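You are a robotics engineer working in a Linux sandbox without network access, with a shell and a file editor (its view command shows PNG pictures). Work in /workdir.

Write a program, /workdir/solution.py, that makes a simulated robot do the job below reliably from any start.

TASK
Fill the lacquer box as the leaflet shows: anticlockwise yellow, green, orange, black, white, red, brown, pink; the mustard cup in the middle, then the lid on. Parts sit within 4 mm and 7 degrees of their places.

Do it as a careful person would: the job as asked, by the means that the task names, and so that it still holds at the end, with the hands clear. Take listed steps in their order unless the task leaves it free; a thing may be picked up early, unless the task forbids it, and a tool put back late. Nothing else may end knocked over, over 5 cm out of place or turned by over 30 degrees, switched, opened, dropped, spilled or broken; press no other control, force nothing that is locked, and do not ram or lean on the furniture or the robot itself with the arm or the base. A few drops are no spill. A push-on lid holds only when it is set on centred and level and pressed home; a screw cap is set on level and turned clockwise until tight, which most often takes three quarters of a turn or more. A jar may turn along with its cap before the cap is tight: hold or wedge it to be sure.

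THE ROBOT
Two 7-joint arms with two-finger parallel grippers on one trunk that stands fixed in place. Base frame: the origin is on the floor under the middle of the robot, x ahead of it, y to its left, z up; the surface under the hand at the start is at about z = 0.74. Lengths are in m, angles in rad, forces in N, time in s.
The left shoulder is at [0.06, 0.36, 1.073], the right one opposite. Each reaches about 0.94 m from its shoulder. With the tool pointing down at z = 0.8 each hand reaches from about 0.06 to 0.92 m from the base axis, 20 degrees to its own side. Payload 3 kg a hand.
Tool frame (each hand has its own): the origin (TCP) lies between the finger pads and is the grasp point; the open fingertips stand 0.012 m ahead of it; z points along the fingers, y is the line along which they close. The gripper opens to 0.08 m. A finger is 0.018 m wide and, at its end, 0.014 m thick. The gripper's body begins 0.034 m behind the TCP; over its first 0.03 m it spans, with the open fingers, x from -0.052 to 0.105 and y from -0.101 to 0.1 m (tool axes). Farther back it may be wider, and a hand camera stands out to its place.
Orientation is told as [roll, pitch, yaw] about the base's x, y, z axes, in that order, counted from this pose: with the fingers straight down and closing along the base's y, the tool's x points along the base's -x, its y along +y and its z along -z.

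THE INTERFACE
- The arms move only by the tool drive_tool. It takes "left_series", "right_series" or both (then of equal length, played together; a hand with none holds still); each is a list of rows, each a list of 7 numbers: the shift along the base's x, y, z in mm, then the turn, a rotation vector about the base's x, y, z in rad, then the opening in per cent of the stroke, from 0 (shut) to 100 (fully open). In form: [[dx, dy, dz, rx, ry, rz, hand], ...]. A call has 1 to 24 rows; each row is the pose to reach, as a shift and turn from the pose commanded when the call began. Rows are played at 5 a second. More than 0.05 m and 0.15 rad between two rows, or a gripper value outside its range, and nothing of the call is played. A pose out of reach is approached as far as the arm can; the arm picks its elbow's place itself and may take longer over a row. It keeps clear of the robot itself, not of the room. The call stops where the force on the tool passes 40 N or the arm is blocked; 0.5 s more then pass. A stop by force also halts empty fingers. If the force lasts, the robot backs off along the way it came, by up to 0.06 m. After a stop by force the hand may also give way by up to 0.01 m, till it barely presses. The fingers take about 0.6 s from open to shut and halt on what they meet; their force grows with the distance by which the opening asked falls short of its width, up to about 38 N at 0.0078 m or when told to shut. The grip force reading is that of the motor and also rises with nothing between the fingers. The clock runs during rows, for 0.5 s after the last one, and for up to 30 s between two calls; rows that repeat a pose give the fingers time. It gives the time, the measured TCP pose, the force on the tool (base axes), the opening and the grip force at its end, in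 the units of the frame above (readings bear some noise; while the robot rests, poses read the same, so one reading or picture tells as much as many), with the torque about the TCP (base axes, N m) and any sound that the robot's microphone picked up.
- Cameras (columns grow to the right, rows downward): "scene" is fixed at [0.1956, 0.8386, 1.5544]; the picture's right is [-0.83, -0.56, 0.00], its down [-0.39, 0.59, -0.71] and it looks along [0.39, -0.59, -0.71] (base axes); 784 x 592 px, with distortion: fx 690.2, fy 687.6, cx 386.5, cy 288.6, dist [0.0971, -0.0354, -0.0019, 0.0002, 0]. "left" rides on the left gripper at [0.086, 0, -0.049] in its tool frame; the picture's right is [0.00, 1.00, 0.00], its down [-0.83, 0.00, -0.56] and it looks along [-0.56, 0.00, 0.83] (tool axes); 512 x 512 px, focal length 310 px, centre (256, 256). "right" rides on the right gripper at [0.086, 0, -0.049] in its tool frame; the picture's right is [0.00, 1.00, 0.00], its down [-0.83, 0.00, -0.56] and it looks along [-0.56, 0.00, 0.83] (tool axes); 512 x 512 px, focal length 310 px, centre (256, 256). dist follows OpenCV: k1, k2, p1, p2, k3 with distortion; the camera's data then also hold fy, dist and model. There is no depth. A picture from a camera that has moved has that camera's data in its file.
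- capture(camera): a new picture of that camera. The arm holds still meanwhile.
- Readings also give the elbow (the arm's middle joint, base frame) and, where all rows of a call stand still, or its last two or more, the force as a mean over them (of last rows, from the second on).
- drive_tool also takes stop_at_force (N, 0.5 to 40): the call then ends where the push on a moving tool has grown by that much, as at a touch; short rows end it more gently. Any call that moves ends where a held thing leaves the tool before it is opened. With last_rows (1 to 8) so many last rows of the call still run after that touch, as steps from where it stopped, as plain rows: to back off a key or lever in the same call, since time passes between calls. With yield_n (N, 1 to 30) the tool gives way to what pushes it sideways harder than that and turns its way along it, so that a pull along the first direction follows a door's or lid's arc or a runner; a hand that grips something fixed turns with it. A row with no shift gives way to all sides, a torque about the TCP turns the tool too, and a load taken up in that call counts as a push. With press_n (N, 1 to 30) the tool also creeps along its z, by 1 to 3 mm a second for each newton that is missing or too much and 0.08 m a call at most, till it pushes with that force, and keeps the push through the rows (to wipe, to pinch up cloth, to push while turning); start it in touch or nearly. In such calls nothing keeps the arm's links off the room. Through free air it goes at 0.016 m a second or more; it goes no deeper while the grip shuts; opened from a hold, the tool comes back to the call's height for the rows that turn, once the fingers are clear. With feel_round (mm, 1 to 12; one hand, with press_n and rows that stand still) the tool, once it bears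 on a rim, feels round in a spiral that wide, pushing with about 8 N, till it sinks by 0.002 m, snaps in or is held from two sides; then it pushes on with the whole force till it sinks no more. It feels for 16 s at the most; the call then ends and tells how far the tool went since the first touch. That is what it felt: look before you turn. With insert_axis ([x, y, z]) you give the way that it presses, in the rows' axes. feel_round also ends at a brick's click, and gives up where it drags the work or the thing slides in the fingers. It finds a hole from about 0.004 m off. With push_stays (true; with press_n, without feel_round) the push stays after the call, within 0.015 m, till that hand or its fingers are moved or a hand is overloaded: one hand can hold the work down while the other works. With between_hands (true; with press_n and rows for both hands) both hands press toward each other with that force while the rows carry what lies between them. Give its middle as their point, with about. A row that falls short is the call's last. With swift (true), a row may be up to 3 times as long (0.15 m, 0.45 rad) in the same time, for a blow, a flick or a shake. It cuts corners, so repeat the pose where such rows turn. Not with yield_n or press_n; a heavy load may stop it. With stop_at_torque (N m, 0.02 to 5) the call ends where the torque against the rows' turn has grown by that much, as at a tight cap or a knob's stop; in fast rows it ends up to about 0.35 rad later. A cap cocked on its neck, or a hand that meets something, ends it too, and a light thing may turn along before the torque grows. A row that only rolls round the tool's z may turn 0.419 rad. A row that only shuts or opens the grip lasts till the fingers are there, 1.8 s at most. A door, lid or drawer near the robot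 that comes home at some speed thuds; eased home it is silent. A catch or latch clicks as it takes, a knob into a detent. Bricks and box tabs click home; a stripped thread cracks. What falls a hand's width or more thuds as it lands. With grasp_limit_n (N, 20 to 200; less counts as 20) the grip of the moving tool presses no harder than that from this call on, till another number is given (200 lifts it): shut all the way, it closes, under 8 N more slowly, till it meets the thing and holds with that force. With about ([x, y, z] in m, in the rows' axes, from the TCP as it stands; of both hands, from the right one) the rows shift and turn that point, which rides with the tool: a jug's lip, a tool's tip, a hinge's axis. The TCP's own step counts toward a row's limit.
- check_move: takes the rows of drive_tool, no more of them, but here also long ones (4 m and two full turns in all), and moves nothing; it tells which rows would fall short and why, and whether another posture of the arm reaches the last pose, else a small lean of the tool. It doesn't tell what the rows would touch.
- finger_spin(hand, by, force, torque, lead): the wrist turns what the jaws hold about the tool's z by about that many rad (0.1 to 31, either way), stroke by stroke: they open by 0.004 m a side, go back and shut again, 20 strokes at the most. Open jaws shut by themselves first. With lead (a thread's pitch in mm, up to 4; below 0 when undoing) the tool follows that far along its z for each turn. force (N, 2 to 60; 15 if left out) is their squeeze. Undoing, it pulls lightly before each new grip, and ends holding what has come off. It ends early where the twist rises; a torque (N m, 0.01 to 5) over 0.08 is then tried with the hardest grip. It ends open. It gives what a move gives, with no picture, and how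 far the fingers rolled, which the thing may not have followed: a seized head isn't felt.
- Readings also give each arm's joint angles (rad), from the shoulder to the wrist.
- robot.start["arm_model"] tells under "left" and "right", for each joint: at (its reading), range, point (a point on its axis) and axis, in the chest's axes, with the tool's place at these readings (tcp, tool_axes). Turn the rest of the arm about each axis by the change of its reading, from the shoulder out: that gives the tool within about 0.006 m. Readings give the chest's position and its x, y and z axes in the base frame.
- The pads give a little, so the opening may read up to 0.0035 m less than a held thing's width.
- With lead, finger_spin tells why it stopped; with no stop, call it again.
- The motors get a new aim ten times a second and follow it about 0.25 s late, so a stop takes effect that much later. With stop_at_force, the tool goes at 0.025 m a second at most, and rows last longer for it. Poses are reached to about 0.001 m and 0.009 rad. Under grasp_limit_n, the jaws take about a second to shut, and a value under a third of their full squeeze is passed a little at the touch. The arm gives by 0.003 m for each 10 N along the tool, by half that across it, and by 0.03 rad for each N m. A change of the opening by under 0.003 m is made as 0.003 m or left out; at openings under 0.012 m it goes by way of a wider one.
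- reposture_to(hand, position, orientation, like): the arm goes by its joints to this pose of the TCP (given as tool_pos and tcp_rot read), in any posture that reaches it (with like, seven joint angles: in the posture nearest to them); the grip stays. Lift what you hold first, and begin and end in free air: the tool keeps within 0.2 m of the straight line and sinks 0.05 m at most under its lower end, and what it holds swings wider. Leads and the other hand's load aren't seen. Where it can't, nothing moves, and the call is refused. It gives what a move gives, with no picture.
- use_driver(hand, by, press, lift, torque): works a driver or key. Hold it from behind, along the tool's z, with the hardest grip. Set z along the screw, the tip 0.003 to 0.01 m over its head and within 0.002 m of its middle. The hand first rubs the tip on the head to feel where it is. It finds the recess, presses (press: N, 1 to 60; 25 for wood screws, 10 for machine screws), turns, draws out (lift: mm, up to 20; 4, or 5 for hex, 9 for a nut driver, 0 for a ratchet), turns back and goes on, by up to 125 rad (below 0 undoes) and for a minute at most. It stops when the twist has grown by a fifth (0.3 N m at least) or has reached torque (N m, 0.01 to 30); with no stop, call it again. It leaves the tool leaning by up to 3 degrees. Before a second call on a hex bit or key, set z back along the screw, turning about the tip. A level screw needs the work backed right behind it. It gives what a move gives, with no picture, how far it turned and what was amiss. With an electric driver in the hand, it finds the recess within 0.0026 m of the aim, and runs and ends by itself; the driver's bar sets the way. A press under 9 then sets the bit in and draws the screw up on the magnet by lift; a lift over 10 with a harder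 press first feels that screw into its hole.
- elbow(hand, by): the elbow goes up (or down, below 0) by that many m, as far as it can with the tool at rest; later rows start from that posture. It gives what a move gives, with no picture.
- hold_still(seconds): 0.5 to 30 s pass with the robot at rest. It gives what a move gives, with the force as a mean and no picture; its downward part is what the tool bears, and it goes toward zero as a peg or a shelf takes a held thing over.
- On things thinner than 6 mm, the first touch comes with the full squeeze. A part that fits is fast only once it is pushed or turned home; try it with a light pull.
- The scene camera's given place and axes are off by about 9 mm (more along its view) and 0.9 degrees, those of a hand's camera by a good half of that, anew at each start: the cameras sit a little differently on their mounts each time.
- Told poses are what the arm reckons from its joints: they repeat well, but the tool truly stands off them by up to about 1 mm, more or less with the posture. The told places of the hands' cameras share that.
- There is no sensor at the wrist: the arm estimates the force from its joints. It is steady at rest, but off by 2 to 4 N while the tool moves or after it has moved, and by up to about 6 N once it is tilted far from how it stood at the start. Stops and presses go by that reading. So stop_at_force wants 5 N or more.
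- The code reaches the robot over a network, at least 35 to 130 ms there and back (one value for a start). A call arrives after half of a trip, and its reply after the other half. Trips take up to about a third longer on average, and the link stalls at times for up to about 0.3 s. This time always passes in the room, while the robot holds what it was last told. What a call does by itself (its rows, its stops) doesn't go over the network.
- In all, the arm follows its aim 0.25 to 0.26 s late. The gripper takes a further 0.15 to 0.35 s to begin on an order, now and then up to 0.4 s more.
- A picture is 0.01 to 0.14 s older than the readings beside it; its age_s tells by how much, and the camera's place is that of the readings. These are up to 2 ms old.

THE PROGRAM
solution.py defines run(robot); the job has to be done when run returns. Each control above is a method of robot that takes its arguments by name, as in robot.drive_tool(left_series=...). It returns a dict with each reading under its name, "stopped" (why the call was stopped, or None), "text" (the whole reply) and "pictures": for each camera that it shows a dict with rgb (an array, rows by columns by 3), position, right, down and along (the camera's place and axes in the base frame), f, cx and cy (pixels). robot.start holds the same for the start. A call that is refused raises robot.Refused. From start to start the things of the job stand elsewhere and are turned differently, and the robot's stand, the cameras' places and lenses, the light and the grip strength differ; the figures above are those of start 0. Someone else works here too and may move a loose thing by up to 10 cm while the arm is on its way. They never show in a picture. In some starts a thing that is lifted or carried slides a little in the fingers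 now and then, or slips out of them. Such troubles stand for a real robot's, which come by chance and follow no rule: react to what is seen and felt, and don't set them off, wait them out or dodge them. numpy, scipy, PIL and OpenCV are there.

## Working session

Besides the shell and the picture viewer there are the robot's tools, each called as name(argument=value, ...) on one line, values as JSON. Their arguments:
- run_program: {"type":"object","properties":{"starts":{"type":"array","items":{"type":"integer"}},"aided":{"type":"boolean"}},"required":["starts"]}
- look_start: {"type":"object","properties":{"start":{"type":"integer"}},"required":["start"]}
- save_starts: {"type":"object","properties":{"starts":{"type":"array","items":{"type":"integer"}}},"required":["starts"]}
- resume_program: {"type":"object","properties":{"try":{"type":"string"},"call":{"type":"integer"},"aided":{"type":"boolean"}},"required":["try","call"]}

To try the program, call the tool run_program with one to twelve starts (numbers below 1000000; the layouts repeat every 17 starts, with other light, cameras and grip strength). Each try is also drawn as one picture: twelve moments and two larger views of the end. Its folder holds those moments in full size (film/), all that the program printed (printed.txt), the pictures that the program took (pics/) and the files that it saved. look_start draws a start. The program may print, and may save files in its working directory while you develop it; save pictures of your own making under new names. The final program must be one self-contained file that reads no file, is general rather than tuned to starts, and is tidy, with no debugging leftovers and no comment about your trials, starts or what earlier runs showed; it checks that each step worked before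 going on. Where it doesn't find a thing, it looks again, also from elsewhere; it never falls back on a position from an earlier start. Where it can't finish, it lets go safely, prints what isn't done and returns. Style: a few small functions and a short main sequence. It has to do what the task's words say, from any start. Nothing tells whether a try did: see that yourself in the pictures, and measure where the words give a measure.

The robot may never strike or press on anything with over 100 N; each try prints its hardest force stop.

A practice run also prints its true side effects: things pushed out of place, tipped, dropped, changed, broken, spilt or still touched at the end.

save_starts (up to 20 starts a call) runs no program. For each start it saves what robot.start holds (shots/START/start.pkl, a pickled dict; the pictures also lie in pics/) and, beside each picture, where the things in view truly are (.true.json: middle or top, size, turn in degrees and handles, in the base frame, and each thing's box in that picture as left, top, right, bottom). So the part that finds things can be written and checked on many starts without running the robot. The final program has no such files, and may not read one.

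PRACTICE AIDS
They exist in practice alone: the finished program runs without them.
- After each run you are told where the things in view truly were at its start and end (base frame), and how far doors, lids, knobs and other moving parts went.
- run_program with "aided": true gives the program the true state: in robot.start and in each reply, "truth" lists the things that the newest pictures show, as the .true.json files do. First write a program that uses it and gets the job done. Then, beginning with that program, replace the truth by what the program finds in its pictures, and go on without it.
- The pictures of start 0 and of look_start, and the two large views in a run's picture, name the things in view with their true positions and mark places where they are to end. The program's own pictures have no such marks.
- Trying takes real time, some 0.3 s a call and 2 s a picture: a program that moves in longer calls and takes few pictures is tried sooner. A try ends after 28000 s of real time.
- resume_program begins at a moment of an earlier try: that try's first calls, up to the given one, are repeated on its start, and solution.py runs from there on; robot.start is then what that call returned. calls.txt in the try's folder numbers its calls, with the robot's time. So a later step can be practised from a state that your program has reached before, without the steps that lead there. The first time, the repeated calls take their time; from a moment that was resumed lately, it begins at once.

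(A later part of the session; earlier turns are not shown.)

run_program(starts=[102,103,104,105,106,107], aided=false)

```text
start 102: the program ran to its end; ended at 396 s after 202 calls; force stops 0; side effects: none; picture: runs/021_start102/film.png
truly, at the start (base frame, m): egg yolk dish middle [0.674, 0.019, 0.764], turned -174.0 degrees; cucumber dish middle [0.771, -0.118, 0.764], turned 21.0 degrees; carrot dish middle [0.522, 0.011, 0.764], turned -14.0 degrees; mushroom dish middle [0.772, 0.09, 0.764], turned 0.0 degrees; radish dish middle [0.538, 0.09, 0.764], turned 0.0 degrees; red pepper dish middle [0.636, -0.156, 0.762], turned 70.0 degrees; beef dish middle [0.538, -0.084, 0.764], turned 0.0 degrees; shrimp dish middle [0.772, 0.003, 0.764], turned 0.0 degrees; mustard cup middle [0.655, 0.09, 0.772], turned -90.0 degrees; lacquer lid middle [0.617, 0.54, 0.788], turned -74.0 degrees; lacquer box middle [0.655, 0.275, 0.761], turned -90.0 degrees; beige platter board middle [0.655, 0.265, 0.744], turned -90.0 degrees
truly, at the end (base frame, m): egg yolk dish middle [0.583, 0.275, 0.774], turned -90.0 degrees; cucumber dish middle [0.604, 0.223, 0.774], turned -45.0 degrees; carrot dish middle [0.655, 0.202, 0.774], turned 0.0 degrees; mushroom dish middle [0.706, 0.223, 0.774], turned 45.0 degrees; radish dish middle [0.728, 0.275, 0.774], turned 90.0 degrees; red pepper dish middle [0.708, 0.326, 0.774], turned 134.0 degrees; beef dish middle [0.655, 0.347, 0.774], turned -180.0 degrees; shrimp dish middle [0.604, 0.325, 0.774], turned -134.0 degrees; mustard cup middle [0.655, 0.276, 0.782], turned 43.0 degrees; lacquer lid middle [0.656, 0.275, 0.8], turned -90.0 degrees; lacquer box middle [0.655, 0.275, 0.761],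 turned -90.0 degrees; beige platter board middle [0.655, 0.265, 0.744], turned -90.0 degrees
truly, parts that move: hall end sliding door slides from 660 (shut) to 0 (open) mm: 0 at the start, 0 to 0 on the way, 0 at the end

start 103: the program ran to its end; ended at 463 s after 230 calls; force stops 0; side effects: none; picture: runs/021_start103/film.png
truly, at the start (base frame, m): egg yolk dish middle [0.708, -0.134, 0.764], turned -23.0 degrees; cucumber dish middle [0.856, -0.203, 0.764], turned -115.0 degrees; carrot dish middle [0.551, -0.086, 0.764], turned -132.0 degrees; mushroom dish middle [0.822, -0.01, 0.764], turned 0.0 degrees; radish dish middle [0.48, 0.004, 0.755], turned 0.0 degrees; red pepper dish middle [0.721, -0.242, 0.764], turned -154.0 degrees; beef dish middle [0.588, -0.184, 0.764], turned 0.0 degrees; shrimp dish middle [0.822, -0.097, 0.764], turned 0.0 degrees; mustard cup middle [0.675, -0.002, 0.772], turned -112.0 degrees; lacquer lid middle [0.669, 0.453, 0.788], turned -85.0 degrees; lacquer box middle [0.705, 0.175, 0.761], turned -90.0 degrees; beige platter board middle [0.705, 0.165, 0.744], turned -90.0 degrees; platter leaflet middle [0.982, 0.164, 0.873], turned -90.0 degrees
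truly, at the end (base frame, m): egg yolk dish middle [0.633, 0.174, 0.774], turned -90.0 degrees; cucumber dish middle [0.654, 0.123, 0.774], turned -45.0 degrees; carrot dish middle [0.706, 0.103, 0.774], turned 0.0 degrees; mushroom dish middle [0.757, 0.124, 0.774], turned 45.0 degrees; radish dish middle [0.778, 0.175, 0.774], turned 90.0 degrees; red pepper dish middle [0.757, 0.226, 0.774], turned 135.0 degrees; beef dish middle [0.705, 0.247, 0.774], turned -180.0 degrees; shrimp dish middle [0.654, 0.226, 0.774], turned -135.0 degrees; mustard cup middle [0.706, 0.175, 0.782], turned 21.0 degrees; lacquer lid middle [0.707, 0.174, 0.8], turned -90.0 degrees; blue shorts middle [0.67, 0.691, 0.777], its own corners (two of the hem, then the upper outer ends) [[0.659, 0.646, 0.745], [0.789, 0.655, 0.745], [0.788, 0.759, 0.75], [0.64, 0.785, 0.746]], the middle of its top edge [0.745, 0.712, 0.745], 18% lying open; washing basket middle [0.69, 0.698, 0.78], turned 0.0 degrees
truly, parts that move: hall end sliding door slides from 660 (shut) to 0 (open) mm: 0 at the start, 0 to 0 on the way, 0 at the end; inner hall end sliding door slides from 660 (shut) to 0 (open) mm: 0 at the start, 0 to 0 on the way, 0 at the end

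start 104: the program ran to its end; ended at 417 s after 210 calls; force stops 0; side effects: none; picture: runs/021_start104/film.png
truly, at the start (base frame, m): egg yolk dish middle [0.705, 0.003, 0.764], turned 0.0 degrees; cucumber dish middle [0.854, -0.121, 0.764], turned -147.0 degrees; carrot dish middle [0.424, -0.012, 0.755], turned 79.0 degrees; mushroom dish middle [0.805, 0.083, 0.764], turned -10.0 degrees; radish dish middle [0.509, 0.104, 0.755], turned -157.0 degrees; red pepper dish middle [0.717, -0.114, 0.764], turned -45.0 degrees; beef dish middle [0.588, -0.084, 0.764], turned 0.0 degrees; shrimp dish middle [0.851, -0.012, 0.764], turned 107.0 degrees; mustard cup middle [0.705, 0.09, 0.772], turned -90.0 degrees; lacquer lid middle [0.685, 0.525, 0.788], turned -84.0 degrees; lacquer box middle [0.705, 0.275, 0.761], turned -90.0 degrees; beige platter board middle [0.705, 0.265, 0.744], turned -90.0 degrees
truly, at the end (base frame, m): egg yolk dish middle [0.633, 0.274, 0.774], turned -90.0 degrees; cucumber dish middle [0.654, 0.223, 0.774], turned -44.0 degrees; carrot dish middle [0.705, 0.202, 0.774], turned 0.0 degrees; mushroom dish middle [0.758, 0.223, 0.774], turned 46.0 degrees; radish dish middle [0.777, 0.274, 0.774], turned 90.0 degrees; red pepper dish middle [0.757, 0.327, 0.774], turned 135.0 degrees; beef dish middle [0.705, 0.347, 0.774], turned -180.0 degrees; shrimp dish middle [0.654, 0.326, 0.774], turned -135.0 degrees; mustard cup middle [0.705, 0.275, 0.782], turned -134.0 degrees; lacquer lid middle [0.707, 0.275, 0.8], turned -90.0 degrees; lacquer box middle [0.705, 0.275, 0.761], turned -90.0 degrees; beige platter board middle [0.705, 0.265, 0.744], turned -90.0 degrees
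truly, parts that move: hall end sliding door slides from 660 (shut) to 0 (open) mm: 0 at the start, 0 to 0 on the way, 0 at the end

start 105: the program ran to its end; ended at 488 s after 238 calls; force stops 0; side effects: none; picture: runs/021_start105/film.png
truly, at the start (base frame, m): egg yolk dish middle [0.655, -0.047, 0.764], turned 0.0 degrees; cucumber dish middle [0.838, -0.207, 0.76], turned -70.0 degrees; carrot dish middle [0.542, -0.029, 0.764], turned -33.0 degrees; mushroom dish middle [0.772, 0.04, 0.764], turned 0.0 degrees; radish dish middle [0.501, 0.064, 0.764], turned 7.0 degrees; red pepper dish middle [0.744, -0.183, 0.764], turned 106.0 degrees; beef dish middle [0.375, -0.014, 0.755], turned -88.0 degrees; shrimp dish middle [0.801, -0.051, 0.764], turned 165.0 degrees; mustard cup middle [0.658, 0.056, 0.772], turned -63.0 degrees; lacquer lid middle [0.61, 0.49, 0.788], turned 0.0 degrees; lacquer box middle [0.655, 0.225, 0.761], turned -90.0 degrees; beige platter board middle [0.655, 0.215, 0.744], turned -90.0 degrees; platter leaflet middle [0.928, 0.215, 0.873], turned -90.0 degrees
truly, at the end (base frame, m): egg yolk dish middle [0.582, 0.224, 0.774], turned -90.0 degrees; cucumber dish middle [0.604, 0.173, 0.774], turned -45.0 degrees; carrot dish middle [0.655, 0.152, 0.774], turned 0.0 degrees; mushroom dish middle [0.706, 0.174, 0.774], turned 45.0 degrees; radish dish middle [0.728, 0.225, 0.774], turned 90.0 degrees; red pepper dish middle [0.706, 0.276, 0.774], turned 135.0 degrees; beef dish middle [0.656, 0.297, 0.774], turned 179.0 degrees; shrimp dish middle [0.604, 0.276, 0.774], turned -135.0 degrees; mustard cup middle [0.655, 0.226, 0.782], turned 67.0 degrees; lacquer lid middle [0.657, 0.225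, 0.8], turned 0.0 degrees; lacquer box middle [0.655, 0.225, 0.761], turned -90.0 degrees; beige platter board middle [0.655, 0.215, 0.744], turned -90.0 degrees; blue shorts middle [0.62, 0.741, 0.777], its own corners (two of the hem, then the upper outer ends) [[0.609, 0.696, 0.745], [0.739, 0.705, 0.745], [0.738, 0.809, 0.75], [0.59, 0.835, 0.746]], the middle of its top edge [0.695, 0.762, 0.745], 18% lying open; washing basket middle [0.64, 0.748, 0.78], turned 0.0 degrees
truly, parts that move: hall end sliding door slides from 660 (shut) to 0 (open) mm: 0 at the start, 0 to 0 on the way, 0 at the end

start 106: the program ran to its end; ended at 425 s after 219 calls; force stops 0; side effects: none; picture: runs/021_start106/film.png
truly, at the start (base frame, m): egg yolk dish middle [0.754, -0.058, 0.764], turned -33.0 degrees; cucumber dish middle [0.86, -0.156, 0.761], turned 180.0 degrees; carrot dish middle [0.598, -0.098, 0.764], turned -115.0 degrees; mushroom dish middle [0.847, 0.11, 0.764], turned 25.0 degrees; radish dish middle [0.638, 0.09, 0.764], turned 0.0 degrees; red pepper dish middle [0.733, -0.158, 0.762], turned -94.0 degrees; beef dish middle [0.5, 0.05, 0.755], turned 68.0 degrees; shrimp dish middle [0.872, 0.003, 0.764], turned 0.0 degrees; mustard cup middle [0.755, 0.09, 0.772], turned -90.0 degrees; lacquer lid middle [0.679, 0.532, 0.788], turned 90.0 degrees; lacquer box middle [0.755, 0.275, 0.761], turned -90.0 degrees; beige platter board middle [0.755, 0.265, 0.744], turned -90.0 degrees
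truly, at the end (base frame, m): egg yolk dish middle [0.683, 0.275, 0.774], turned -90.0 degrees; cucumber dish middle [0.704, 0.224, 0.774], turned -47.0 degrees; carrot dish middle [0.756, 0.201, 0.774], turned 0.0 degrees; mushroom dish middle [0.807, 0.224, 0.774], turned 45.0 degrees; radish dish middle [0.828, 0.276, 0.774], turned 90.0 degrees; red pepper dish middle [0.808, 0.326, 0.774], turned 134.0 degrees; beef dish middle [0.755, 0.347, 0.774], turned -179.0 degrees; shrimp dish middle [0.704, 0.327, 0.774], turned -135.0 degrees; mustard cup middle [0.756, 0.275, 0.782], turned -132.0 degrees; lacquer lid middle [0.756, 0.275, 0.8], turned 90.0 degrees; lacquer box middle [0.755, 0.275, 0.761], turned -90.0 degrees
truly, parts that move: hall end sliding door slides from 660 (shut) to 0 (open) mm: 0 at the start, 0 to 0 on the way, 0 at the end; inner hall end sliding door slides from 660 (shut) to 0 (open) mm: 0 at the start, 0 to 0 on the way, 0 at the end

start 107: the program ran to its end; ended at 458 s after 226 calls; force stops 0; side effects: none; picture: runs/021_start107/film.png
truly, at the start (base frame, m): egg yolk dish middle [0.668, -0.137, 0.764], turned 178.0 degrees; cucumber dish middle [0.792, -0.26, 0.764], turned -33.0 degrees; carrot dish middle [0.499, -0.151, 0.764], turned -100.0 degrees; mushroom dish middle [0.772, -0.06, 0.764], turned 0.0 degrees; radish dish middle [0.48, -0.017, 0.763], turned 179.0 degrees; red pepper dish middle [0.644, -0.276, 0.764], turned 31.0 degrees; beef dish middle [0.538, -0.234, 0.764], turned 0.0 degrees; shrimp dish middle [0.837, -0.153, 0.761], turned -164.0 degrees; mustard cup middle [0.655, -0.06, 0.772], turned -90.0 degrees; lacquer lid middle [0.655, 0.39, 0.788], turned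 -90.0 degrees; lacquer box middle [0.655, 0.125, 0.761], turned -90.0 degrees; beige platter board middle [0.655, 0.115, 0.744], turned -90.0 degrees; platter leaflet middle [0.928, 0.115, 0.873], turned -90.0 degrees
truly, at the end (base frame, m): egg yolk dish middle [0.583, 0.124, 0.774], turned -90.0 degrees; cucumber dish middle [0.604, 0.073, 0.774], turned -45.0 degrees; carrot dish middle [0.656, 0.052, 0.774], turned 1.0 degrees; mushroom dish middle [0.706, 0.074, 0.774], turned 45.0 degrees; radish dish middle [0.728, 0.124, 0.774], turned 90.0 degrees; red pepper dish middle [0.706, 0.175, 0.774], turned 135.0 degrees; beef dish middle [0.655, 0.198, 0.774], turned -180.0 degrees; shrimp dish middle [0.604, 0.176, 0.774], turned -135.0 degrees; mustard cup middle [0.655, 0.124, 0.782], turned -130.0 degrees; lacquer lid middle [0.657, 0.124, 0.8], turned -90.0 degrees; blue shorts middle [0.62, 0.641, 0.777], its own corners (two of the hem, then the upper outer ends) [[0.609, 0.596, 0.745], [0.739, 0.605, 0.745], [0.738, 0.709, 0.75], [0.59, 0.735, 0.746]], the middle of its top edge [0.695, 0.662, 0.745], 18% lying open; washing basket middle [0.64, 0.648, 0.78], turned 0.0 degrees
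truly, parts that move: hall end sliding door slides from 660 (shut) to 0 (open) mm: 0 at the start, 0 to 0 on the way, 0 at the end; inner hall end sliding door slides from 660 (shut) to 0 (open) mm: 0 at the start, 0 to 0 on the way, 0 at the end
```

View /workdir/runs/021_start103/film.png

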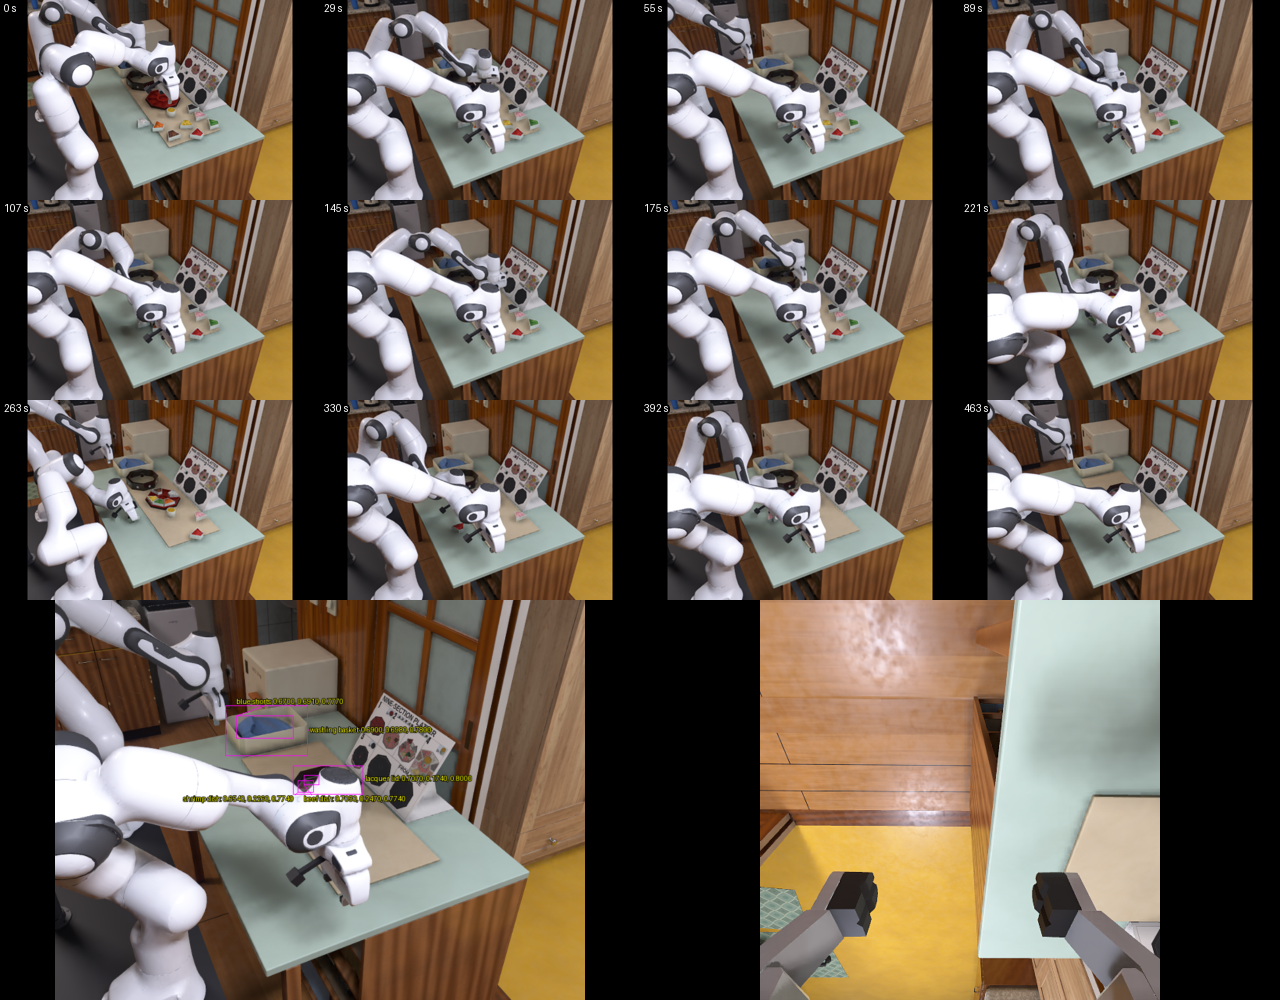

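run_program(starts=[108,109,110,111,112,113,114,115,116,117,118], aided=false)

```text
start 108: the program ran to its end; ended at 460 s after 229 calls; force stops 0; side effects: none; picture: runs/022_start108/film.png
truly, at the start (base frame, m): egg yolk dish middle [0.7, -0.038, 0.764], turned -81.0 degrees; cucumber dish middle [0.885, -0.148, 0.761], turned -162.0 degrees; carrot dish middle [0.588, 0.003, 0.764], turned 0.0 degrees; mushroom dish middle [0.822, 0.09, 0.764], turned 0.0 degrees; radish dish middle [0.429, 0.122, 0.755], turned -129.0 degrees; red pepper dish middle [0.706, -0.162, 0.761], turned -165.0 degrees; beef dish middle [0.436, -0.09, 0.755], turned -170.0 degrees; shrimp dish middle [0.822, 0.003, 0.764], turned 0.0 degrees; mustard cup middle [0.68, 0.05, 0.772], turned 102.0 degrees; lacquer lid middle [0.656, 0.538, 0.788], turned -174.0 degrees; lacquer box middle [0.705, 0.275, 0.761], turned -90.0 degrees; beige platter board middle [0.705, 0.265, 0.744], turned -90.0 degrees
truly, at the end (base frame, m): egg yolk dish middle [0.633, 0.274, 0.774], turned -90.0 degrees; cucumber dish middle [0.655, 0.223, 0.774], turned -45.0 degrees; carrot dish middle [0.706, 0.202, 0.774], turned 0.0 degrees; mushroom dish middle [0.756, 0.223, 0.774], turned 45.0 degrees; radish dish middle [0.778, 0.274, 0.774], turned 90.0 degrees; red pepper dish middle [0.758, 0.326, 0.774], turned 135.0 degrees; beef dish middle [0.705, 0.347, 0.774], turned -180.0 degrees; shrimp dish middle [0.654, 0.326, 0.774], turned -135.0 degrees; mustard cup middle [0.706, 0.275, 0.782], turned 50.0 degrees; lacquer lid middle [0.706, 0.275, 0.8], turned 180.0 degrees; lacquer box middle [0.705, 0.275, 0.761], turned -90.0 degrees; beige platter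 board middle [0.705, 0.265, 0.744], turned -90.0 degrees
truly, parts that move: hall end sliding door slides from 660 (shut) to 0 (open) mm: 0 at the start, 0 to 0 on the way, 0 at the end

start 109: the program ran to its end; ended at 484 s after 247 calls; force stops 0; side effects: none; picture: runs/022_start109/film.png
truly, at the start (base frame, m): egg yolk dish middle [0.668, -0.161, 0.764], turned 88.0 degrees; cucumber dish middle [0.751, -0.266, 0.764], turned 125.0 degrees; carrot dish middle [0.538, -0.147, 0.764], turned 0.0 degrees; mushroom dish middle [0.772, -0.06, 0.764], turned 0.0 degrees; radish dish middle [0.488, -0.043, 0.764], turned 61.0 degrees; red pepper dish middle [0.662, -0.267, 0.764], turned 85.0 degrees; beef dish middle [0.538, -0.234, 0.764], turned 0.0 degrees; shrimp dish middle [0.772, -0.147, 0.764], turned 0.0 degrees; mustard cup middle [0.627, -0.062, 0.772], turned -27.0 degrees; lacquer lid middle [0.655, 0.39, 0.788], turned -90.0 degrees; lacquer box middle [0.655, 0.125, 0.761], turned -90.0 degrees; beige platter board middle [0.655, 0.115, 0.744], turned -90.0 degrees
truly, at the end (base frame, m): egg yolk dish middle [0.583, 0.124, 0.774], turned -90.0 degrees; cucumber dish middle [0.605, 0.073, 0.774], turned -45.0 degrees; carrot dish middle [0.655, 0.052, 0.774], turned 0.0 degrees; mushroom dish middle [0.707, 0.073, 0.774], turned 45.0 degrees; radish dish middle [0.728, 0.124, 0.774], turned 90.0 degrees; red pepper dish middle [0.707, 0.176, 0.774], turned 135.0 degrees; beef dish middle [0.654, 0.197, 0.774], turned -180.0 degrees; shrimp dish middle [0.604, 0.175, 0.774], turned -135.0 degrees; mustard cup middle [0.655, 0.124, 0.782], turned 99.0 degrees; lacquer lid middle [0.656, 0.125, 0.8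], turned -90.0 degrees; washing basket middle [0.64, 0.648, 0.78], turned 0.0 degrees
truly, parts that move: hall end sliding door slides from 660 (shut) to 0 (open) mm: 0 at the start, 0 to 0 on the way, 0 at the end

start 110: the program ran to its end; ended at 427 s after 219 calls; force stops 0; side effects: none; picture: runs/022_start110/film.png
truly, at the start (base frame, m): egg yolk dish middle [0.68, -0.14, 0.764], turned -19.0 degrees; cucumber dish middle [0.785, -0.239, 0.764], turned -177.0 degrees; carrot dish middle [0.344, -0.138, 0.755], turned 30.0 degrees; mushroom dish middle [0.772, -0.06, 0.764], turned 0.0 degrees; radish dish middle [0.5, -0.055, 0.764], turned -131.0 degrees; red pepper dish middle [0.665, -0.285, 0.764], turned 169.0 degrees; beef dish middle [0.538, -0.234, 0.764], turned 0.0 degrees; shrimp dish middle [0.817, -0.157, 0.764], turned -177.0 degrees; mustard cup middle [0.682, -0.039, 0.772], turned -132.0 degrees; lacquer lid middle [0.655, 0.39, 0.788], turned -90.0 degrees; lacquer box middle [0.655, 0.125, 0.761], turned -90.0 degrees; beige platter board middle [0.655, 0.115, 0.744], turned -90.0 degrees
truly, at the end (base frame, m): egg yolk dish middle [0.581, 0.124, 0.774], turned -90.0 degrees; cucumber dish middle [0.604, 0.074, 0.774], turned -44.0 degrees; carrot dish middle [0.655, 0.052, 0.774], turned 0.0 degrees; mushroom dish middle [0.707, 0.074, 0.774], turned 45.0 degrees; radish dish middle [0.728, 0.125, 0.774], turned 90.0 degrees; red pepper dish middle [0.707, 0.175, 0.774], turned 135.0 degrees; beef dish middle [0.655, 0.197, 0.774], turned -179.0 degrees; shrimp dish middle [0.604, 0.176, 0.774], turned -135.0 degrees; mustard cup middle [0.656, 0.125, 0.782], turned -176.0 degrees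; lacquer lid middle [0.656, 0.125, 0.8], turned -90.0 degrees; blue shorts middle [0.619, 0.642, 0.777], its own corners (two of the hem, then the upper outer ends) [[0.609, 0.596, 0.745], [0.739, 0.605, 0.745], [0.737, 0.71, 0.75], [0.589, 0.735, 0.746]], the middle of its top edge [0.695, 0.662, 0.745], 18% lying open; washing basket middle [0.64, 0.648, 0.78], turned 0.0 degrees
truly, parts that move: hall end sliding door slides from 660 (shut) to 0 (open) mm: 0 at the start, 0 to 0 on the way, 0 at the end

start 111: the program ran to its end; ended at 433 s after 220 calls; force stops 0; side effects: none; picture: runs/022_start111/film.png
truly, at the start (base frame, m): egg yolk dish middle [0.655, -0.147, 0.764], turned 0.0 degrees; cucumber dish middle [0.806, -0.24, 0.764], turned -157.0 degrees; carrot dish middle [0.538, -0.147, 0.764], turned 0.0 degrees; mushroom dish middle [0.772, -0.06, 0.764], turned 0.0 degrees; radish dish middle [0.519, -0.058, 0.764], turned 161.0 degrees; red pepper dish middle [0.669, -0.258, 0.764], turned -80.0 degrees; beef dish middle [0.316, -0.183, 0.755], turned 35.0 degrees; shrimp dish middle [0.772, -0.147, 0.764], turned 0.0 degrees; mustard cup middle [0.644, -0.036, 0.772], turned -90.0 degrees; lacquer lid middle [0.655, 0.39, 0.788], turned -90.0 degrees; lacquer box middle [0.655, 0.125, 0.761], turned -90.0 degrees; beige platter board middle [0.655, 0.115, 0.744], turned -90.0 degrees; platter leaflet middle [0.933, 0.072, 0.873], turned -90.0 degrees
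truly, at the end (base frame, m): egg yolk dish middle [0.583, 0.125, 0.774], turned -90.0 degrees; cucumber dish middle [0.605, 0.073, 0.774], turned -45.0 degrees; carrot dish middle [0.655, 0.052, 0.774], turned 0.0 degrees; mushroom dish middle [0.707, 0.073, 0.774], turned 45.0 degrees; radish dish middle [0.727, 0.124, 0.774], turned 89.0 degrees; red pepper dish middle [0.707, 0.176, 0.774], turned 135.0 degrees; beef dish middle [0.656, 0.197, 0.774], turned 180.0 degrees; shrimp dish middle [0.604, 0.176, 0.774], turned -135.0 degrees; mustard cup middle [0.655, 0.124, 0.782], turned 47.0 degrees; lacquer lid middle [0.656, 0.125, 0.8], turned -90.0 degrees; blue shorts middle [0.62, 0.641, 0.777], its own corners (two of the hem, then the upper outer ends) [[0.609, 0.596, 0.745], [0.739, 0.605, 0.745], [0.738, 0.709, 0.75], [0.59, 0.735, 0.746]], the middle of its top edge [0.695, 0.662, 0.745], 18% lying open; washing basket middle [0.64, 0.648, 0.78], turned 0.0 degrees
truly, parts that move: hall end sliding door slides from 660 (shut) to 0 (open) mm: 0 at the start, 0 to 0 on the way, 0 at the end

start 112: the program ran to its end; ended at 499 s after 237 calls; force stops 0; side effects: none; picture: runs/022_start112/film.png
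truly, at the start (base frame, m): egg yolk dish middle [0.655, -0.147, 0.764], turned 0.0 degrees; cucumber dish middle [0.769, -0.275, 0.764], turned -82.0 degrees; carrot dish middle [0.498, -0.148, 0.764], turned -165.0 degrees; mushroom dish middle [0.76, -0.058, 0.764], turned -132.0 degrees; radish dish middle [0.471, -0.023, 0.762], turned -37.0 degrees; red pepper dish middle [0.613, -0.256, 0.764], turned -54.0 degrees; beef dish middle [0.496, -0.239, 0.764], turned 179.0 degrees; shrimp dish middle [0.772, -0.147, 0.764], turned 0.0 degrees; mustard cup middle [0.655, -0.06, 0.772], turned -90.0 degrees; lacquer lid middle [0.635, 0.401, 0.788], turned -93.0 degrees; lacquer box middle [0.655, 0.125, 0.761], turned -90.0 degrees; beige platter board middle [0.655, 0.115, 0.744], turned -90.0 degrees
truly, at the end (base frame, m): egg yolk dish middle [0.583, 0.124, 0.774], turned -90.0 degrees; cucumber dish middle [0.604, 0.074, 0.774], turned -45.0 degrees; carrot dish middle [0.656, 0.052, 0.774], turned 0.0 degrees; mushroom dish middle [0.706, 0.073, 0.774], turned 44.0 degrees; radish dish middle [0.728, 0.124, 0.774], turned 90.0 degrees; red pepper dish middle [0.706, 0.176, 0.774], turned 135.0 degrees; beef dish middle [0.655, 0.197, 0.774], turned -180.0 degrees; shrimp dish middle [0.604, 0.176, 0.774], turned -135.0 degrees; mustard cup middle [0.656, 0.125, 0.782], turned 48.0 degrees; lacquer lid middle [0.656, 0.126, 0.8], turned -90.0 degrees; blue shorts middle [0.62, 0.641, 0.777], its own corners (two of the hem, then the upper outer ends) [[0.609, 0.596, 0.745], [0.739, 0.605, 0.745], [0.738, 0.709, 0.75], [0.59, 0.735, 0.746]], the middle of its top edge [0.695, 0.662, 0.745], 18% lying open; washing basket middle [0.64, 0.648, 0.78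], turned 0.0 degrees
truly, parts that move: hall end sliding door slides from 660 (shut) to 0 (open) mm: 0 at the start, 0 to 0 on the way, 0 at the end

start 113: the program ran to its end; ended at 425 s after 220 calls; force stops 0; side effects: none; picture: runs/022_start113/film.png
truly, at the start (base frame, m): egg yolk dish middle [0.705, 0.003, 0.764], turned 0.0 degrees; cucumber dish middle [0.857, -0.152, 0.763], turned -5.0 degrees; carrot dish middle [0.529, 0.002, 0.763], turned -148.0 degrees; mushroom dish middle [0.789, 0.11, 0.764], turned -170.0 degrees; radish dish middle [0.588, 0.09, 0.764], turned 0.0 degrees; red pepper dish middle [0.696, -0.125, 0.764], turned -67.0 degrees; beef dish middle [0.521, -0.099, 0.761], turned 29.0 degrees; shrimp dish middle [0.806, 0.004, 0.764], turned -40.0 degrees; mustard cup middle [0.705, 0.09, 0.772], turned -90.0 degrees; lacquer lid middle [0.705, 0.54, 0.788], turned -90.0 degrees; lacquer box middle [0.705, 0.275, 0.761], turned -90.0 degrees; beige platter board middle [0.705, 0.265, 0.744], turned -90.0 degrees
truly, at the end (base frame, m): egg yolk dish middle [0.634, 0.274, 0.774], turned -90.0 degrees; cucumber dish middle [0.655, 0.223, 0.774], turned -45.0 degrees; carrot dish middle [0.706, 0.202, 0.774], turned 0.0 degrees; mushroom dish middle [0.756, 0.223, 0.774], turned 44.0 degrees; radish dish middle [0.779, 0.275, 0.774], turned 90.0 degrees; red pepper dish middle [0.757, 0.326, 0.774], turned 135.0 degrees; beef dish middle [0.705, 0.346, 0.774], turned 180.0 degrees; shrimp dish middle [0.655, 0.326, 0.774], turned -135.0 degrees; mustard cup middle [0.705, 0.275, 0.782], turned -132.0 degrees; lacquer lid middle [0.706, 0.275, 0.8], turned -90.0 degrees; lacquer box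 middle [0.705, 0.275, 0.761], turned -90.0 degrees; beige platter board middle [0.705, 0.265, 0.744], turned -90.0 degrees
truly, parts that move: hall end sliding door slides from 660 (shut) to 0 (open) mm: 0 at the start, 0 to 0 on the way, 0 at the end

start 114: the program ran to its end; ended at 396 s after 196 calls; force stops 0; side effects: none; picture: runs/022_start114/film.png
truly, at the start (base frame, m): egg yolk dish middle [0.705, -0.047, 0.764], turned 0.0 degrees; cucumber dish middle [0.834, -0.167, 0.764], turned 154.0 degrees; carrot dish middle [0.588, -0.047, 0.764], turned 0.0 degrees; mushroom dish middle [0.822, 0.04, 0.764], turned 0.0 degrees; radish dish middle [0.588, 0.04, 0.764], turned 0.0 degrees; red pepper dish middle [0.705, -0.134, 0.764], turned 0.0 degrees; beef dish middle [0.509, -0.132, 0.759], turned 98.0 degrees; shrimp dish middle [0.822, -0.047, 0.764], turned 0.0 degrees; mustard cup middle [0.679, 0.043, 0.772], turned 65.0 degrees; lacquer lid middle [0.705, 0.49, 0.788], turned -90.0 degrees; lacquer box middle [0.705, 0.225, 0.761], turned -90.0 degrees; beige platter board middle [0.705, 0.215, 0.744], turned -90.0 degrees; platter leaflet middle [0.978, 0.215, 0.873], turned -90.0 degrees
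truly, at the end (base frame, m): egg yolk dish middle [0.633, 0.225, 0.774], turned -90.0 degrees; cucumber dish middle [0.655, 0.174, 0.774], turned -45.0 degrees; carrot dish middle [0.705, 0.152, 0.774], turned 0.0 degrees; mushroom dish middle [0.757, 0.173, 0.774], turned 45.0 degrees; radish dish middle [0.778, 0.225, 0.774], turned 91.0 degrees; red pepper dish middle [0.757, 0.276, 0.774], turned 135.0 degrees; beef dish middle [0.706, 0.297, 0.774], turned 180.0 degrees; shrimp dish middle [0.654, 0.275, 0.774], turned -135.0 degrees; mustard cup middle [0.706, 0.226, 0.782], turned -161.0 degrees; lacquer lid middle [0.706, 0.226, 0.8], turned -90.0 degrees; lacquer box middle [0.705, 0.225, 0.761], turned -90.0 degrees; blue shorts middle [0.669, 0.742, 0.777], its own corners (two of the hem, then the upper outer ends) [[0.659, 0.696, 0.745], [0.789, 0.705, 0.745], [0.787, 0.81, 0.75], [0.639, 0.835, 0.746]], the middle of its top edge [0.745, 0.762, 0.745], 18% lying open; beige platter board middle [0.705, 0.215, 0.744], turned -90.0 degrees
truly, parts that move: hall end sliding door slides from 660 (shut) to 0 (open) mm: 0 at the start, 0 to 0 on the way, 0 at the end; inner hall end sliding door slides from 660 (shut) to 0 (open) mm: 0 at the start, 0 to 0 on the way, 0 at the end

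start 115: the program ran to its end; ended at 439 s after 221 calls; force stops 0; side effects: none; picture: runs/022_start115/film.png
truly, at the start (base frame, m): egg yolk dish middle [0.63, -0.189, 0.764], turned -113.0 degrees; cucumber dish middle [0.827, -0.066, 0.764], turned -102.0 degrees; carrot dish middle [0.418, -0.075, 0.755], turned 151.0 degrees; mushroom dish middle [0.772, 0.04, 0.764], turned 0.0 degrees; radish dish middle [0.514, 0.034, 0.764], turned -87.0 degrees; red pepper dish middle [0.748, -0.212, 0.76], turned -179.0 degrees; beef dish middle [0.538, -0.134, 0.764], turned 0.0 degrees; shrimp dish middle [0.655, -0.047, 0.764], turned -82.0 degrees; mustard cup middle [0.653, 0.054, 0.772], turned 28.0 degrees; lacquer lid middle [0.637, 0.498, 0.788], turned 171.0 degrees; lacquer box middle [0.655, 0.225, 0.761], turned -90.0 degrees; beige platter board middle [0.655, 0.215, 0.744], turned -90.0 degrees; platter leaflet middle [0.928, 0.215, 0.873], turned -90.0 degrees
truly, at the end (base frame, m): egg yolk dish middle [0.583, 0.225, 0.774], turned -90.0 degrees; cucumber dish middle [0.604, 0.174, 0.774], turned -45.0 degrees; carrot dish middle [0.655, 0.153, 0.774], turned 0.0 degrees; mushroom dish middle [0.706, 0.174, 0.774], turned 45.0 degrees; radish dish middle [0.728, 0.225, 0.774], turned 89.0 degrees; red pepper dish middle [0.707, 0.276, 0.774], turned 135.0 degrees; beef dish middle [0.655, 0.298, 0.774], turned 180.0 degrees; shrimp dish middle [0.604, 0.277, 0.774], turned -135.0 degrees; mustard cup middle [0.655, 0.226, 0.782], turned 166.0 degrees; lacquer lid middle [0.656, 0.226, 0.8], turned -180.0 degrees; lacquer box middle [0.655, 0.225, 0.761], turned -90.0 degrees; beige platter board middle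 [0.655, 0.215, 0.744], turned -90.0 degrees; blue shorts middle [0.619, 0.742, 0.777], its own corners (two of the hem, then the upper outer ends) [[0.609, 0.696, 0.745], [0.739, 0.705, 0.745], [0.737, 0.81, 0.75], [0.589, 0.835, 0.746]], the middle of its top edge [0.695, 0.762, 0.745], 18% lying open; washing basket middle [0.64, 0.748, 0.78], turned 0.0 degrees
truly, parts that move: hall end sliding door slides from 660 (shut) to 0 (open) mm: 0 at the start, 0 to 0 on the way, 0 at the end

start 116: the program ran to its end; ended at 472 s after 238 calls; force stops 0; side effects: none; picture: runs/022_start116/film.png
truly, at the start (base frame, m): egg yolk dish middle [0.655, -0.147, 0.764], turned 0.0 degrees; cucumber dish middle [0.772, -0.234, 0.764], turned 0.0 degrees; carrot dish middle [0.538, -0.147, 0.764], turned 0.0 degrees; mushroom dish middle [0.772, -0.06, 0.764], turned 0.0 degrees; radish dish middle [0.48, -0.06, 0.763], turned -142.0 degrees; red pepper dish middle [0.603, -0.273, 0.764], turned 143.0 degrees; beef dish middle [0.469, -0.249, 0.761], turned -81.0 degrees; shrimp dish middle [0.811, -0.144, 0.764], turned -166.0 degrees; mustard cup middle [0.663, -0.05, 0.772], turned 158.0 degrees; lacquer lid middle [0.655, 0.39, 0.788], turned -90.0 degrees; lacquer box middle [0.655, 0.125, 0.761], turned -90.0 degrees; beige platter board middle [0.655, 0.115, 0.744], turned -90.0 degrees; platter leaflet middle [0.928, 0.115, 0.873], turned -90.0 degrees
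truly, at the end (base frame, m): egg yolk dish middle [0.582, 0.125, 0.774], turned -90.0 degrees; cucumber dish middle [0.604, 0.074, 0.774], turned -45.0 degrees; carrot dish middle [0.655, 0.051, 0.774], turned 0.0 degrees; mushroom dish middle [0.707, 0.074, 0.774], turned 45.0 degrees; radish dish middle [0.728, 0.124, 0.774], turned 90.0 degrees; red pepper dish middle [0.707, 0.176, 0.774], turned 135.0 degrees; beef dish middle [0.655, 0.197, 0.774], turned 179.0 degrees; shrimp dish middle [0.605, 0.175, 0.774], turned -135.0 degrees; mustard cup middle [0.656, 0.125, 0.782], turned 103.0 degrees; lacquer lid middle [0.656, 0.125, 0.8], turned -90.0 degrees; blue shorts middle [0.62, 0.641, 0.777], its own corners (two of the hem, then the upper outer ends) [[0.609, 0.596, 0.745], [0.739, 0.605, 0.745], [0.738, 0.709, 0.75], [0.59, 0.735, 0.746]], the middle of its top edge [0.695, 0.662, 0.745], 18% lying open; washing basket middle [0.64, 0.648, 0.78], turned 0.0 degrees
truly, parts that move: hall end sliding door slides from 660 (shut) to 0 (open) mm: 0 at the start, 0 to 0 on the way, 0 at the end

start 117: the program ran to its end; ended at 448 s after 226 calls; force stops 0; side effects: none; picture: runs/022_start117/film.png
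truly, at the start (base frame, m): egg yolk dish middle [0.705, 0.003, 0.764], turned 0.0 degrees; cucumber dish middle [0.822, -0.084, 0.764], turned 0.0 degrees; carrot dish middle [0.588, 0.003, 0.764], turned 0.0 degrees; mushroom dish middle [0.822, 0.09, 0.764], turned 0.0 degrees; radish dish middle [0.451, 0.084, 0.755], turned -152.0 degrees; red pepper dish middle [0.714, -0.15, 0.763], turned -66.0 degrees; beef dish middle [0.588, -0.084, 0.764], turned 0.0 degrees; shrimp dish middle [0.822, 0.003, 0.764], turned 0.0 degrees; mustard cup middle [0.681, 0.087, 0.772], turned 65.0 degrees; lacquer lid middle [0.705, 0.54, 0.788], turned -90.0 degrees; lacquer box middle [0.705, 0.275, 0.761], turned -90.0 degrees; beige platter board middle [0.705, 0.265, 0.744], turned -90.0 degrees
truly, at the end (base frame, m): egg yolk dish middle [0.633, 0.275, 0.774], turned -91.0 degrees; cucumber dish middle [0.655, 0.223, 0.774], turned -45.0 degrees; carrot dish middle [0.705, 0.202, 0.774], turned 0.0 degrees; mushroom dish middle [0.757, 0.223, 0.774], turned 45.0 degrees; radish dish middle [0.778, 0.276, 0.774], turned 90.0 degrees; red pepper dish middle [0.756, 0.326, 0.774], turned 135.0 degrees; beef dish middle [0.706, 0.347, 0.774], turned 180.0 degrees; shrimp dish middle [0.654, 0.326, 0.774], turned -135.0 degrees; mustard cup middle [0.706, 0.275, 0.782], turned 20.0 degrees; lacquer lid middle [0.706, 0.275, 0.8], turned -90.0 degrees; lacquer box middle [0.705, 0.275, 0.761], turned -90.0 degrees; beige platter board middle [0.705, 0.265, 0.744], turned -90.0 degrees
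truly, parts that move: hall end sliding door slides from 660 (shut) to 0 (open) mm: 0 at the start, 0 to 0 on the way, 0 at the end

start 118: the program ran to its end; ended at 488 s after 248 calls; force stops 0; side effects: none; picture: runs/022_start118/film.png
truly, at the start (base frame, m): egg yolk dish middle [0.705, -0.047, 0.764], turned 0.0 degrees; cucumber dish middle [0.822, -0.134, 0.764], turned 0.0 degrees; carrot dish middle [0.453, -0.026, 0.755], turned -5.0 degrees; mushroom dish middle [0.822, 0.04, 0.764], turned 0.0 degrees; radish dish middle [0.571, 0.054, 0.764], turned 107.0 degrees; red pepper dish middle [0.705, -0.167, 0.764], turned -75.0 degrees; beef dish middle [0.502, -0.143, 0.755], turned 96.0 degrees; shrimp dish middle [0.822, -0.047, 0.764], turned 0.0 degrees; mustard cup middle [0.731, 0.023, 0.772], turned 0.0 degrees; lacquer lid middle [0.618, 0.478, 0.788], turned 175.0 degrees; lacquer box middle [0.705, 0.225, 0.761], turned -90.0 degrees; beige platter board middle [0.705, 0.215, 0.744], turned -90.0 degrees
truly, at the end (base frame, m): egg yolk dish middle [0.633, 0.224, 0.774], turned -90.0 degrees; cucumber dish middle [0.654, 0.172, 0.774], turned -45.0 degrees; carrot dish middle [0.705, 0.152, 0.774], turned 0.0 degrees; mushroom dish middle [0.756, 0.173, 0.774], turned 45.0 degrees; radish dish middle [0.778, 0.224, 0.774], turned 90.0 degrees; red pepper dish middle [0.757, 0.276, 0.774], turned 135.0 degrees; beef dish middle [0.706, 0.296, 0.774], turned 180.0 degrees; shrimp dish middle [0.654, 0.276, 0.774], turned -135.0 degrees; mustard cup middle [0.705, 0.223, 0.782], turned 135.0 degrees; lacquer lid middle [0.706, 0.225, 0.8], turned 180.0 degrees; lacquer box middle [0.705, 0.225,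 0.761], turned -90.0 degrees; blue shorts middle [0.67, 0.741, 0.777], its own corners (two of the hem, then the upper outer ends) [[0.659, 0.696, 0.745], [0.789, 0.705, 0.745], [0.788, 0.809, 0.75], [0.64, 0.835, 0.746]], the middle of its top edge [0.745, 0.762, 0.745], 18% lying open; beige platter board middle [0.705, 0.215, 0.744], turned -90.0 degrees
truly, parts that move: hall end sliding door slides from 660 (shut) to 0 (open) mm: 0 at the start, 0 to 0 on the way, 0 at the end
```

```bash
cd /workdir && ls runs/022_start109 | head && head -c 1500 runs/022_start109/calls.txt && echo && for d in runs/021_* runs/022_*; do echo "$d printed: $(wc -c < $d/printed.txt)"; done; cat dev/stats.py | head -60
```

```text
calls.txt
film
film.png
pics
printed.txt
solution.py
1 2.8 s drive_tool
2 4.7 s drive_tool
3 6.8 s drive_tool
4 9.0 s drive_tool
5 9.1 s capture
6 11.1 s drive_tool
7 11.2 s capture
8 13.8 s drive_tool
9 15.8 s drive_tool
10 17.7 s drive_tool
11 17.8 s capture
12 20.0 s drive_tool
13 20.1 s capture
14 23.3 s drive_tool
15 23.4 s capture
16 28.1 s drive_tool
17 28.1 s capture
18 32.7 s drive_tool
19 32.8 s capture
20 35.6 s drive_tool
21 35.6 s capture
22 38.7 s drive_tool
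23 38.7 s capture
24 45.6 s drive_tool
25 45.6 s capture
26 51.3 s drive_tool
27 55.2 s drive_tool
28 55.3 s capture
29 64.0 s drive_tool
30 64.1 s capture
31 70.8 s drive_tool
32 70.9 s capture
33 73.7 s drive_tool
34 73.7 s capture
35 77.4 s drive_tool
36 79.2 s drive_tool
37 79.2 s capture
38 83.4 s drive_tool
39 83.5 s capture
40 89.0 s drive_tool
41 90.6 s drive_tool
42 92.0 s drive_tool
43 92.0 s capture
44 96.1 s drive_tool
45 99.9 s drive_tool
46 99.9 s capture
47 102.0 s drive_tool
48 102.0 s capture
49 105.9 s drive_tool
50 107.7 s drive_tool
51 107.7 s capture
52 112.0 s drive_tool
53 112.0 s capture
54 114.8 s drive_tool
55 116.6 s drive_tool
56 117.9 s drive_tool
57 118.0 s capture
58 122.5 s drive_tool
59 122.5 s capture
60 125.2 s drive_tool
61 125.3 s capture
62 129.1 s drive_tool
63 130.9 s drive_tool
64 130.9 s capture
65 133.8 s drive_tool
66 133.8 s capture
67 138.4 s drive_tool
68 140.2 s drive_tool
69 141.5 s drive_tool
70 141.6 s capture
71 145.0 s drive_tool
72 145.0 s capture
73 146.7 s drive_tool
74 146.8 s capture
75 150.7 s drive_to
runs/021_start102 printed: 0
runs/021_start103 printed: 0
runs/021_start104 printed: 0
runs/021_start105 printed: 0
runs/021_start106 printed: 0
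runs/021_start107 printed: 0
runs/022_start108 printed: 0
runs/022_start109 printed: 0
runs/022_start110 printed: 0
runs/022_start111 printed: 0
runs/022_start112 printed: 0
runs/022_start113 printed: 0
runs/022_start114 printed: 0
runs/022_start115 printed: 0
runs/022_start116 printed: 0
runs/022_start117 printed: 0
runs/022_start118 printed: 0
import re,sys,glob,numpy as np
# summary of fits vs truth in the logs of runs
R=[];H=[];L=[]
for d in sorted(sum((glob.glob('runs/'+p+('' if 'start' in p else '*')) for p in sys.argv[1:]),[])):
    for l in open(d+'/log.txt'):
        m=re.search(r'v(\d+) (refresh|held) (\w+) (True|False)? ?q([\d.]+) s([-\d.]+) v([\d.]+).* t([\d.]+)\) err\(([-\d.]+),([-\d.]+),([-\d.]+) y([-\d.]+) t(\d+)',l)
        if m:
            g=m.groups(); r=(d[5:],int(g[0]),g[2],g[3],*map(float,g[4:]))
            (R if g[1]=='refresh' else H).append(r)
        m=re.search(r'lowered \(([-\d.]+),([-\d.]+),([-\d.]+)',l)
        if m: L.append(list(map(float,m.groups())))
for nm,A in (('refresh',R),('held',H)):
  for kind in ('dish','cup','box','lid'):
    B=[r for r in A if (r[2] if r[2] in('cup','box','lid') else 'dish')==kind and r[6]>.1]
    if not B: continue
    bad=lambda r: np.hypot(r[8],r[9])>3 or abs(r[10])>3.5 or abs(r[7]-r[12])>3.5 or abs(r[11])>3
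    G=np.array([r[4:] for r in B if not bad(r)])
    print(nm,kind,len(B),'good q',np.percentile(G[:,0],[0,2,10,50]).round(2),'xy',np.percentile(np.hypot(G[:,4],G[:,5]),[50,90,100]).round(1))
    for r in B:
        if (bad(r) and (r[3]!='False' or r[6]>.6)) or (not bad(r) and r[3]=='False' and r[6]>.6): print('    ','BAD' if bad(r) else 'rej',*r)
L=np.array(L); print('lowered',len(L),'high',L[L[:,2]>1.5,2])
```

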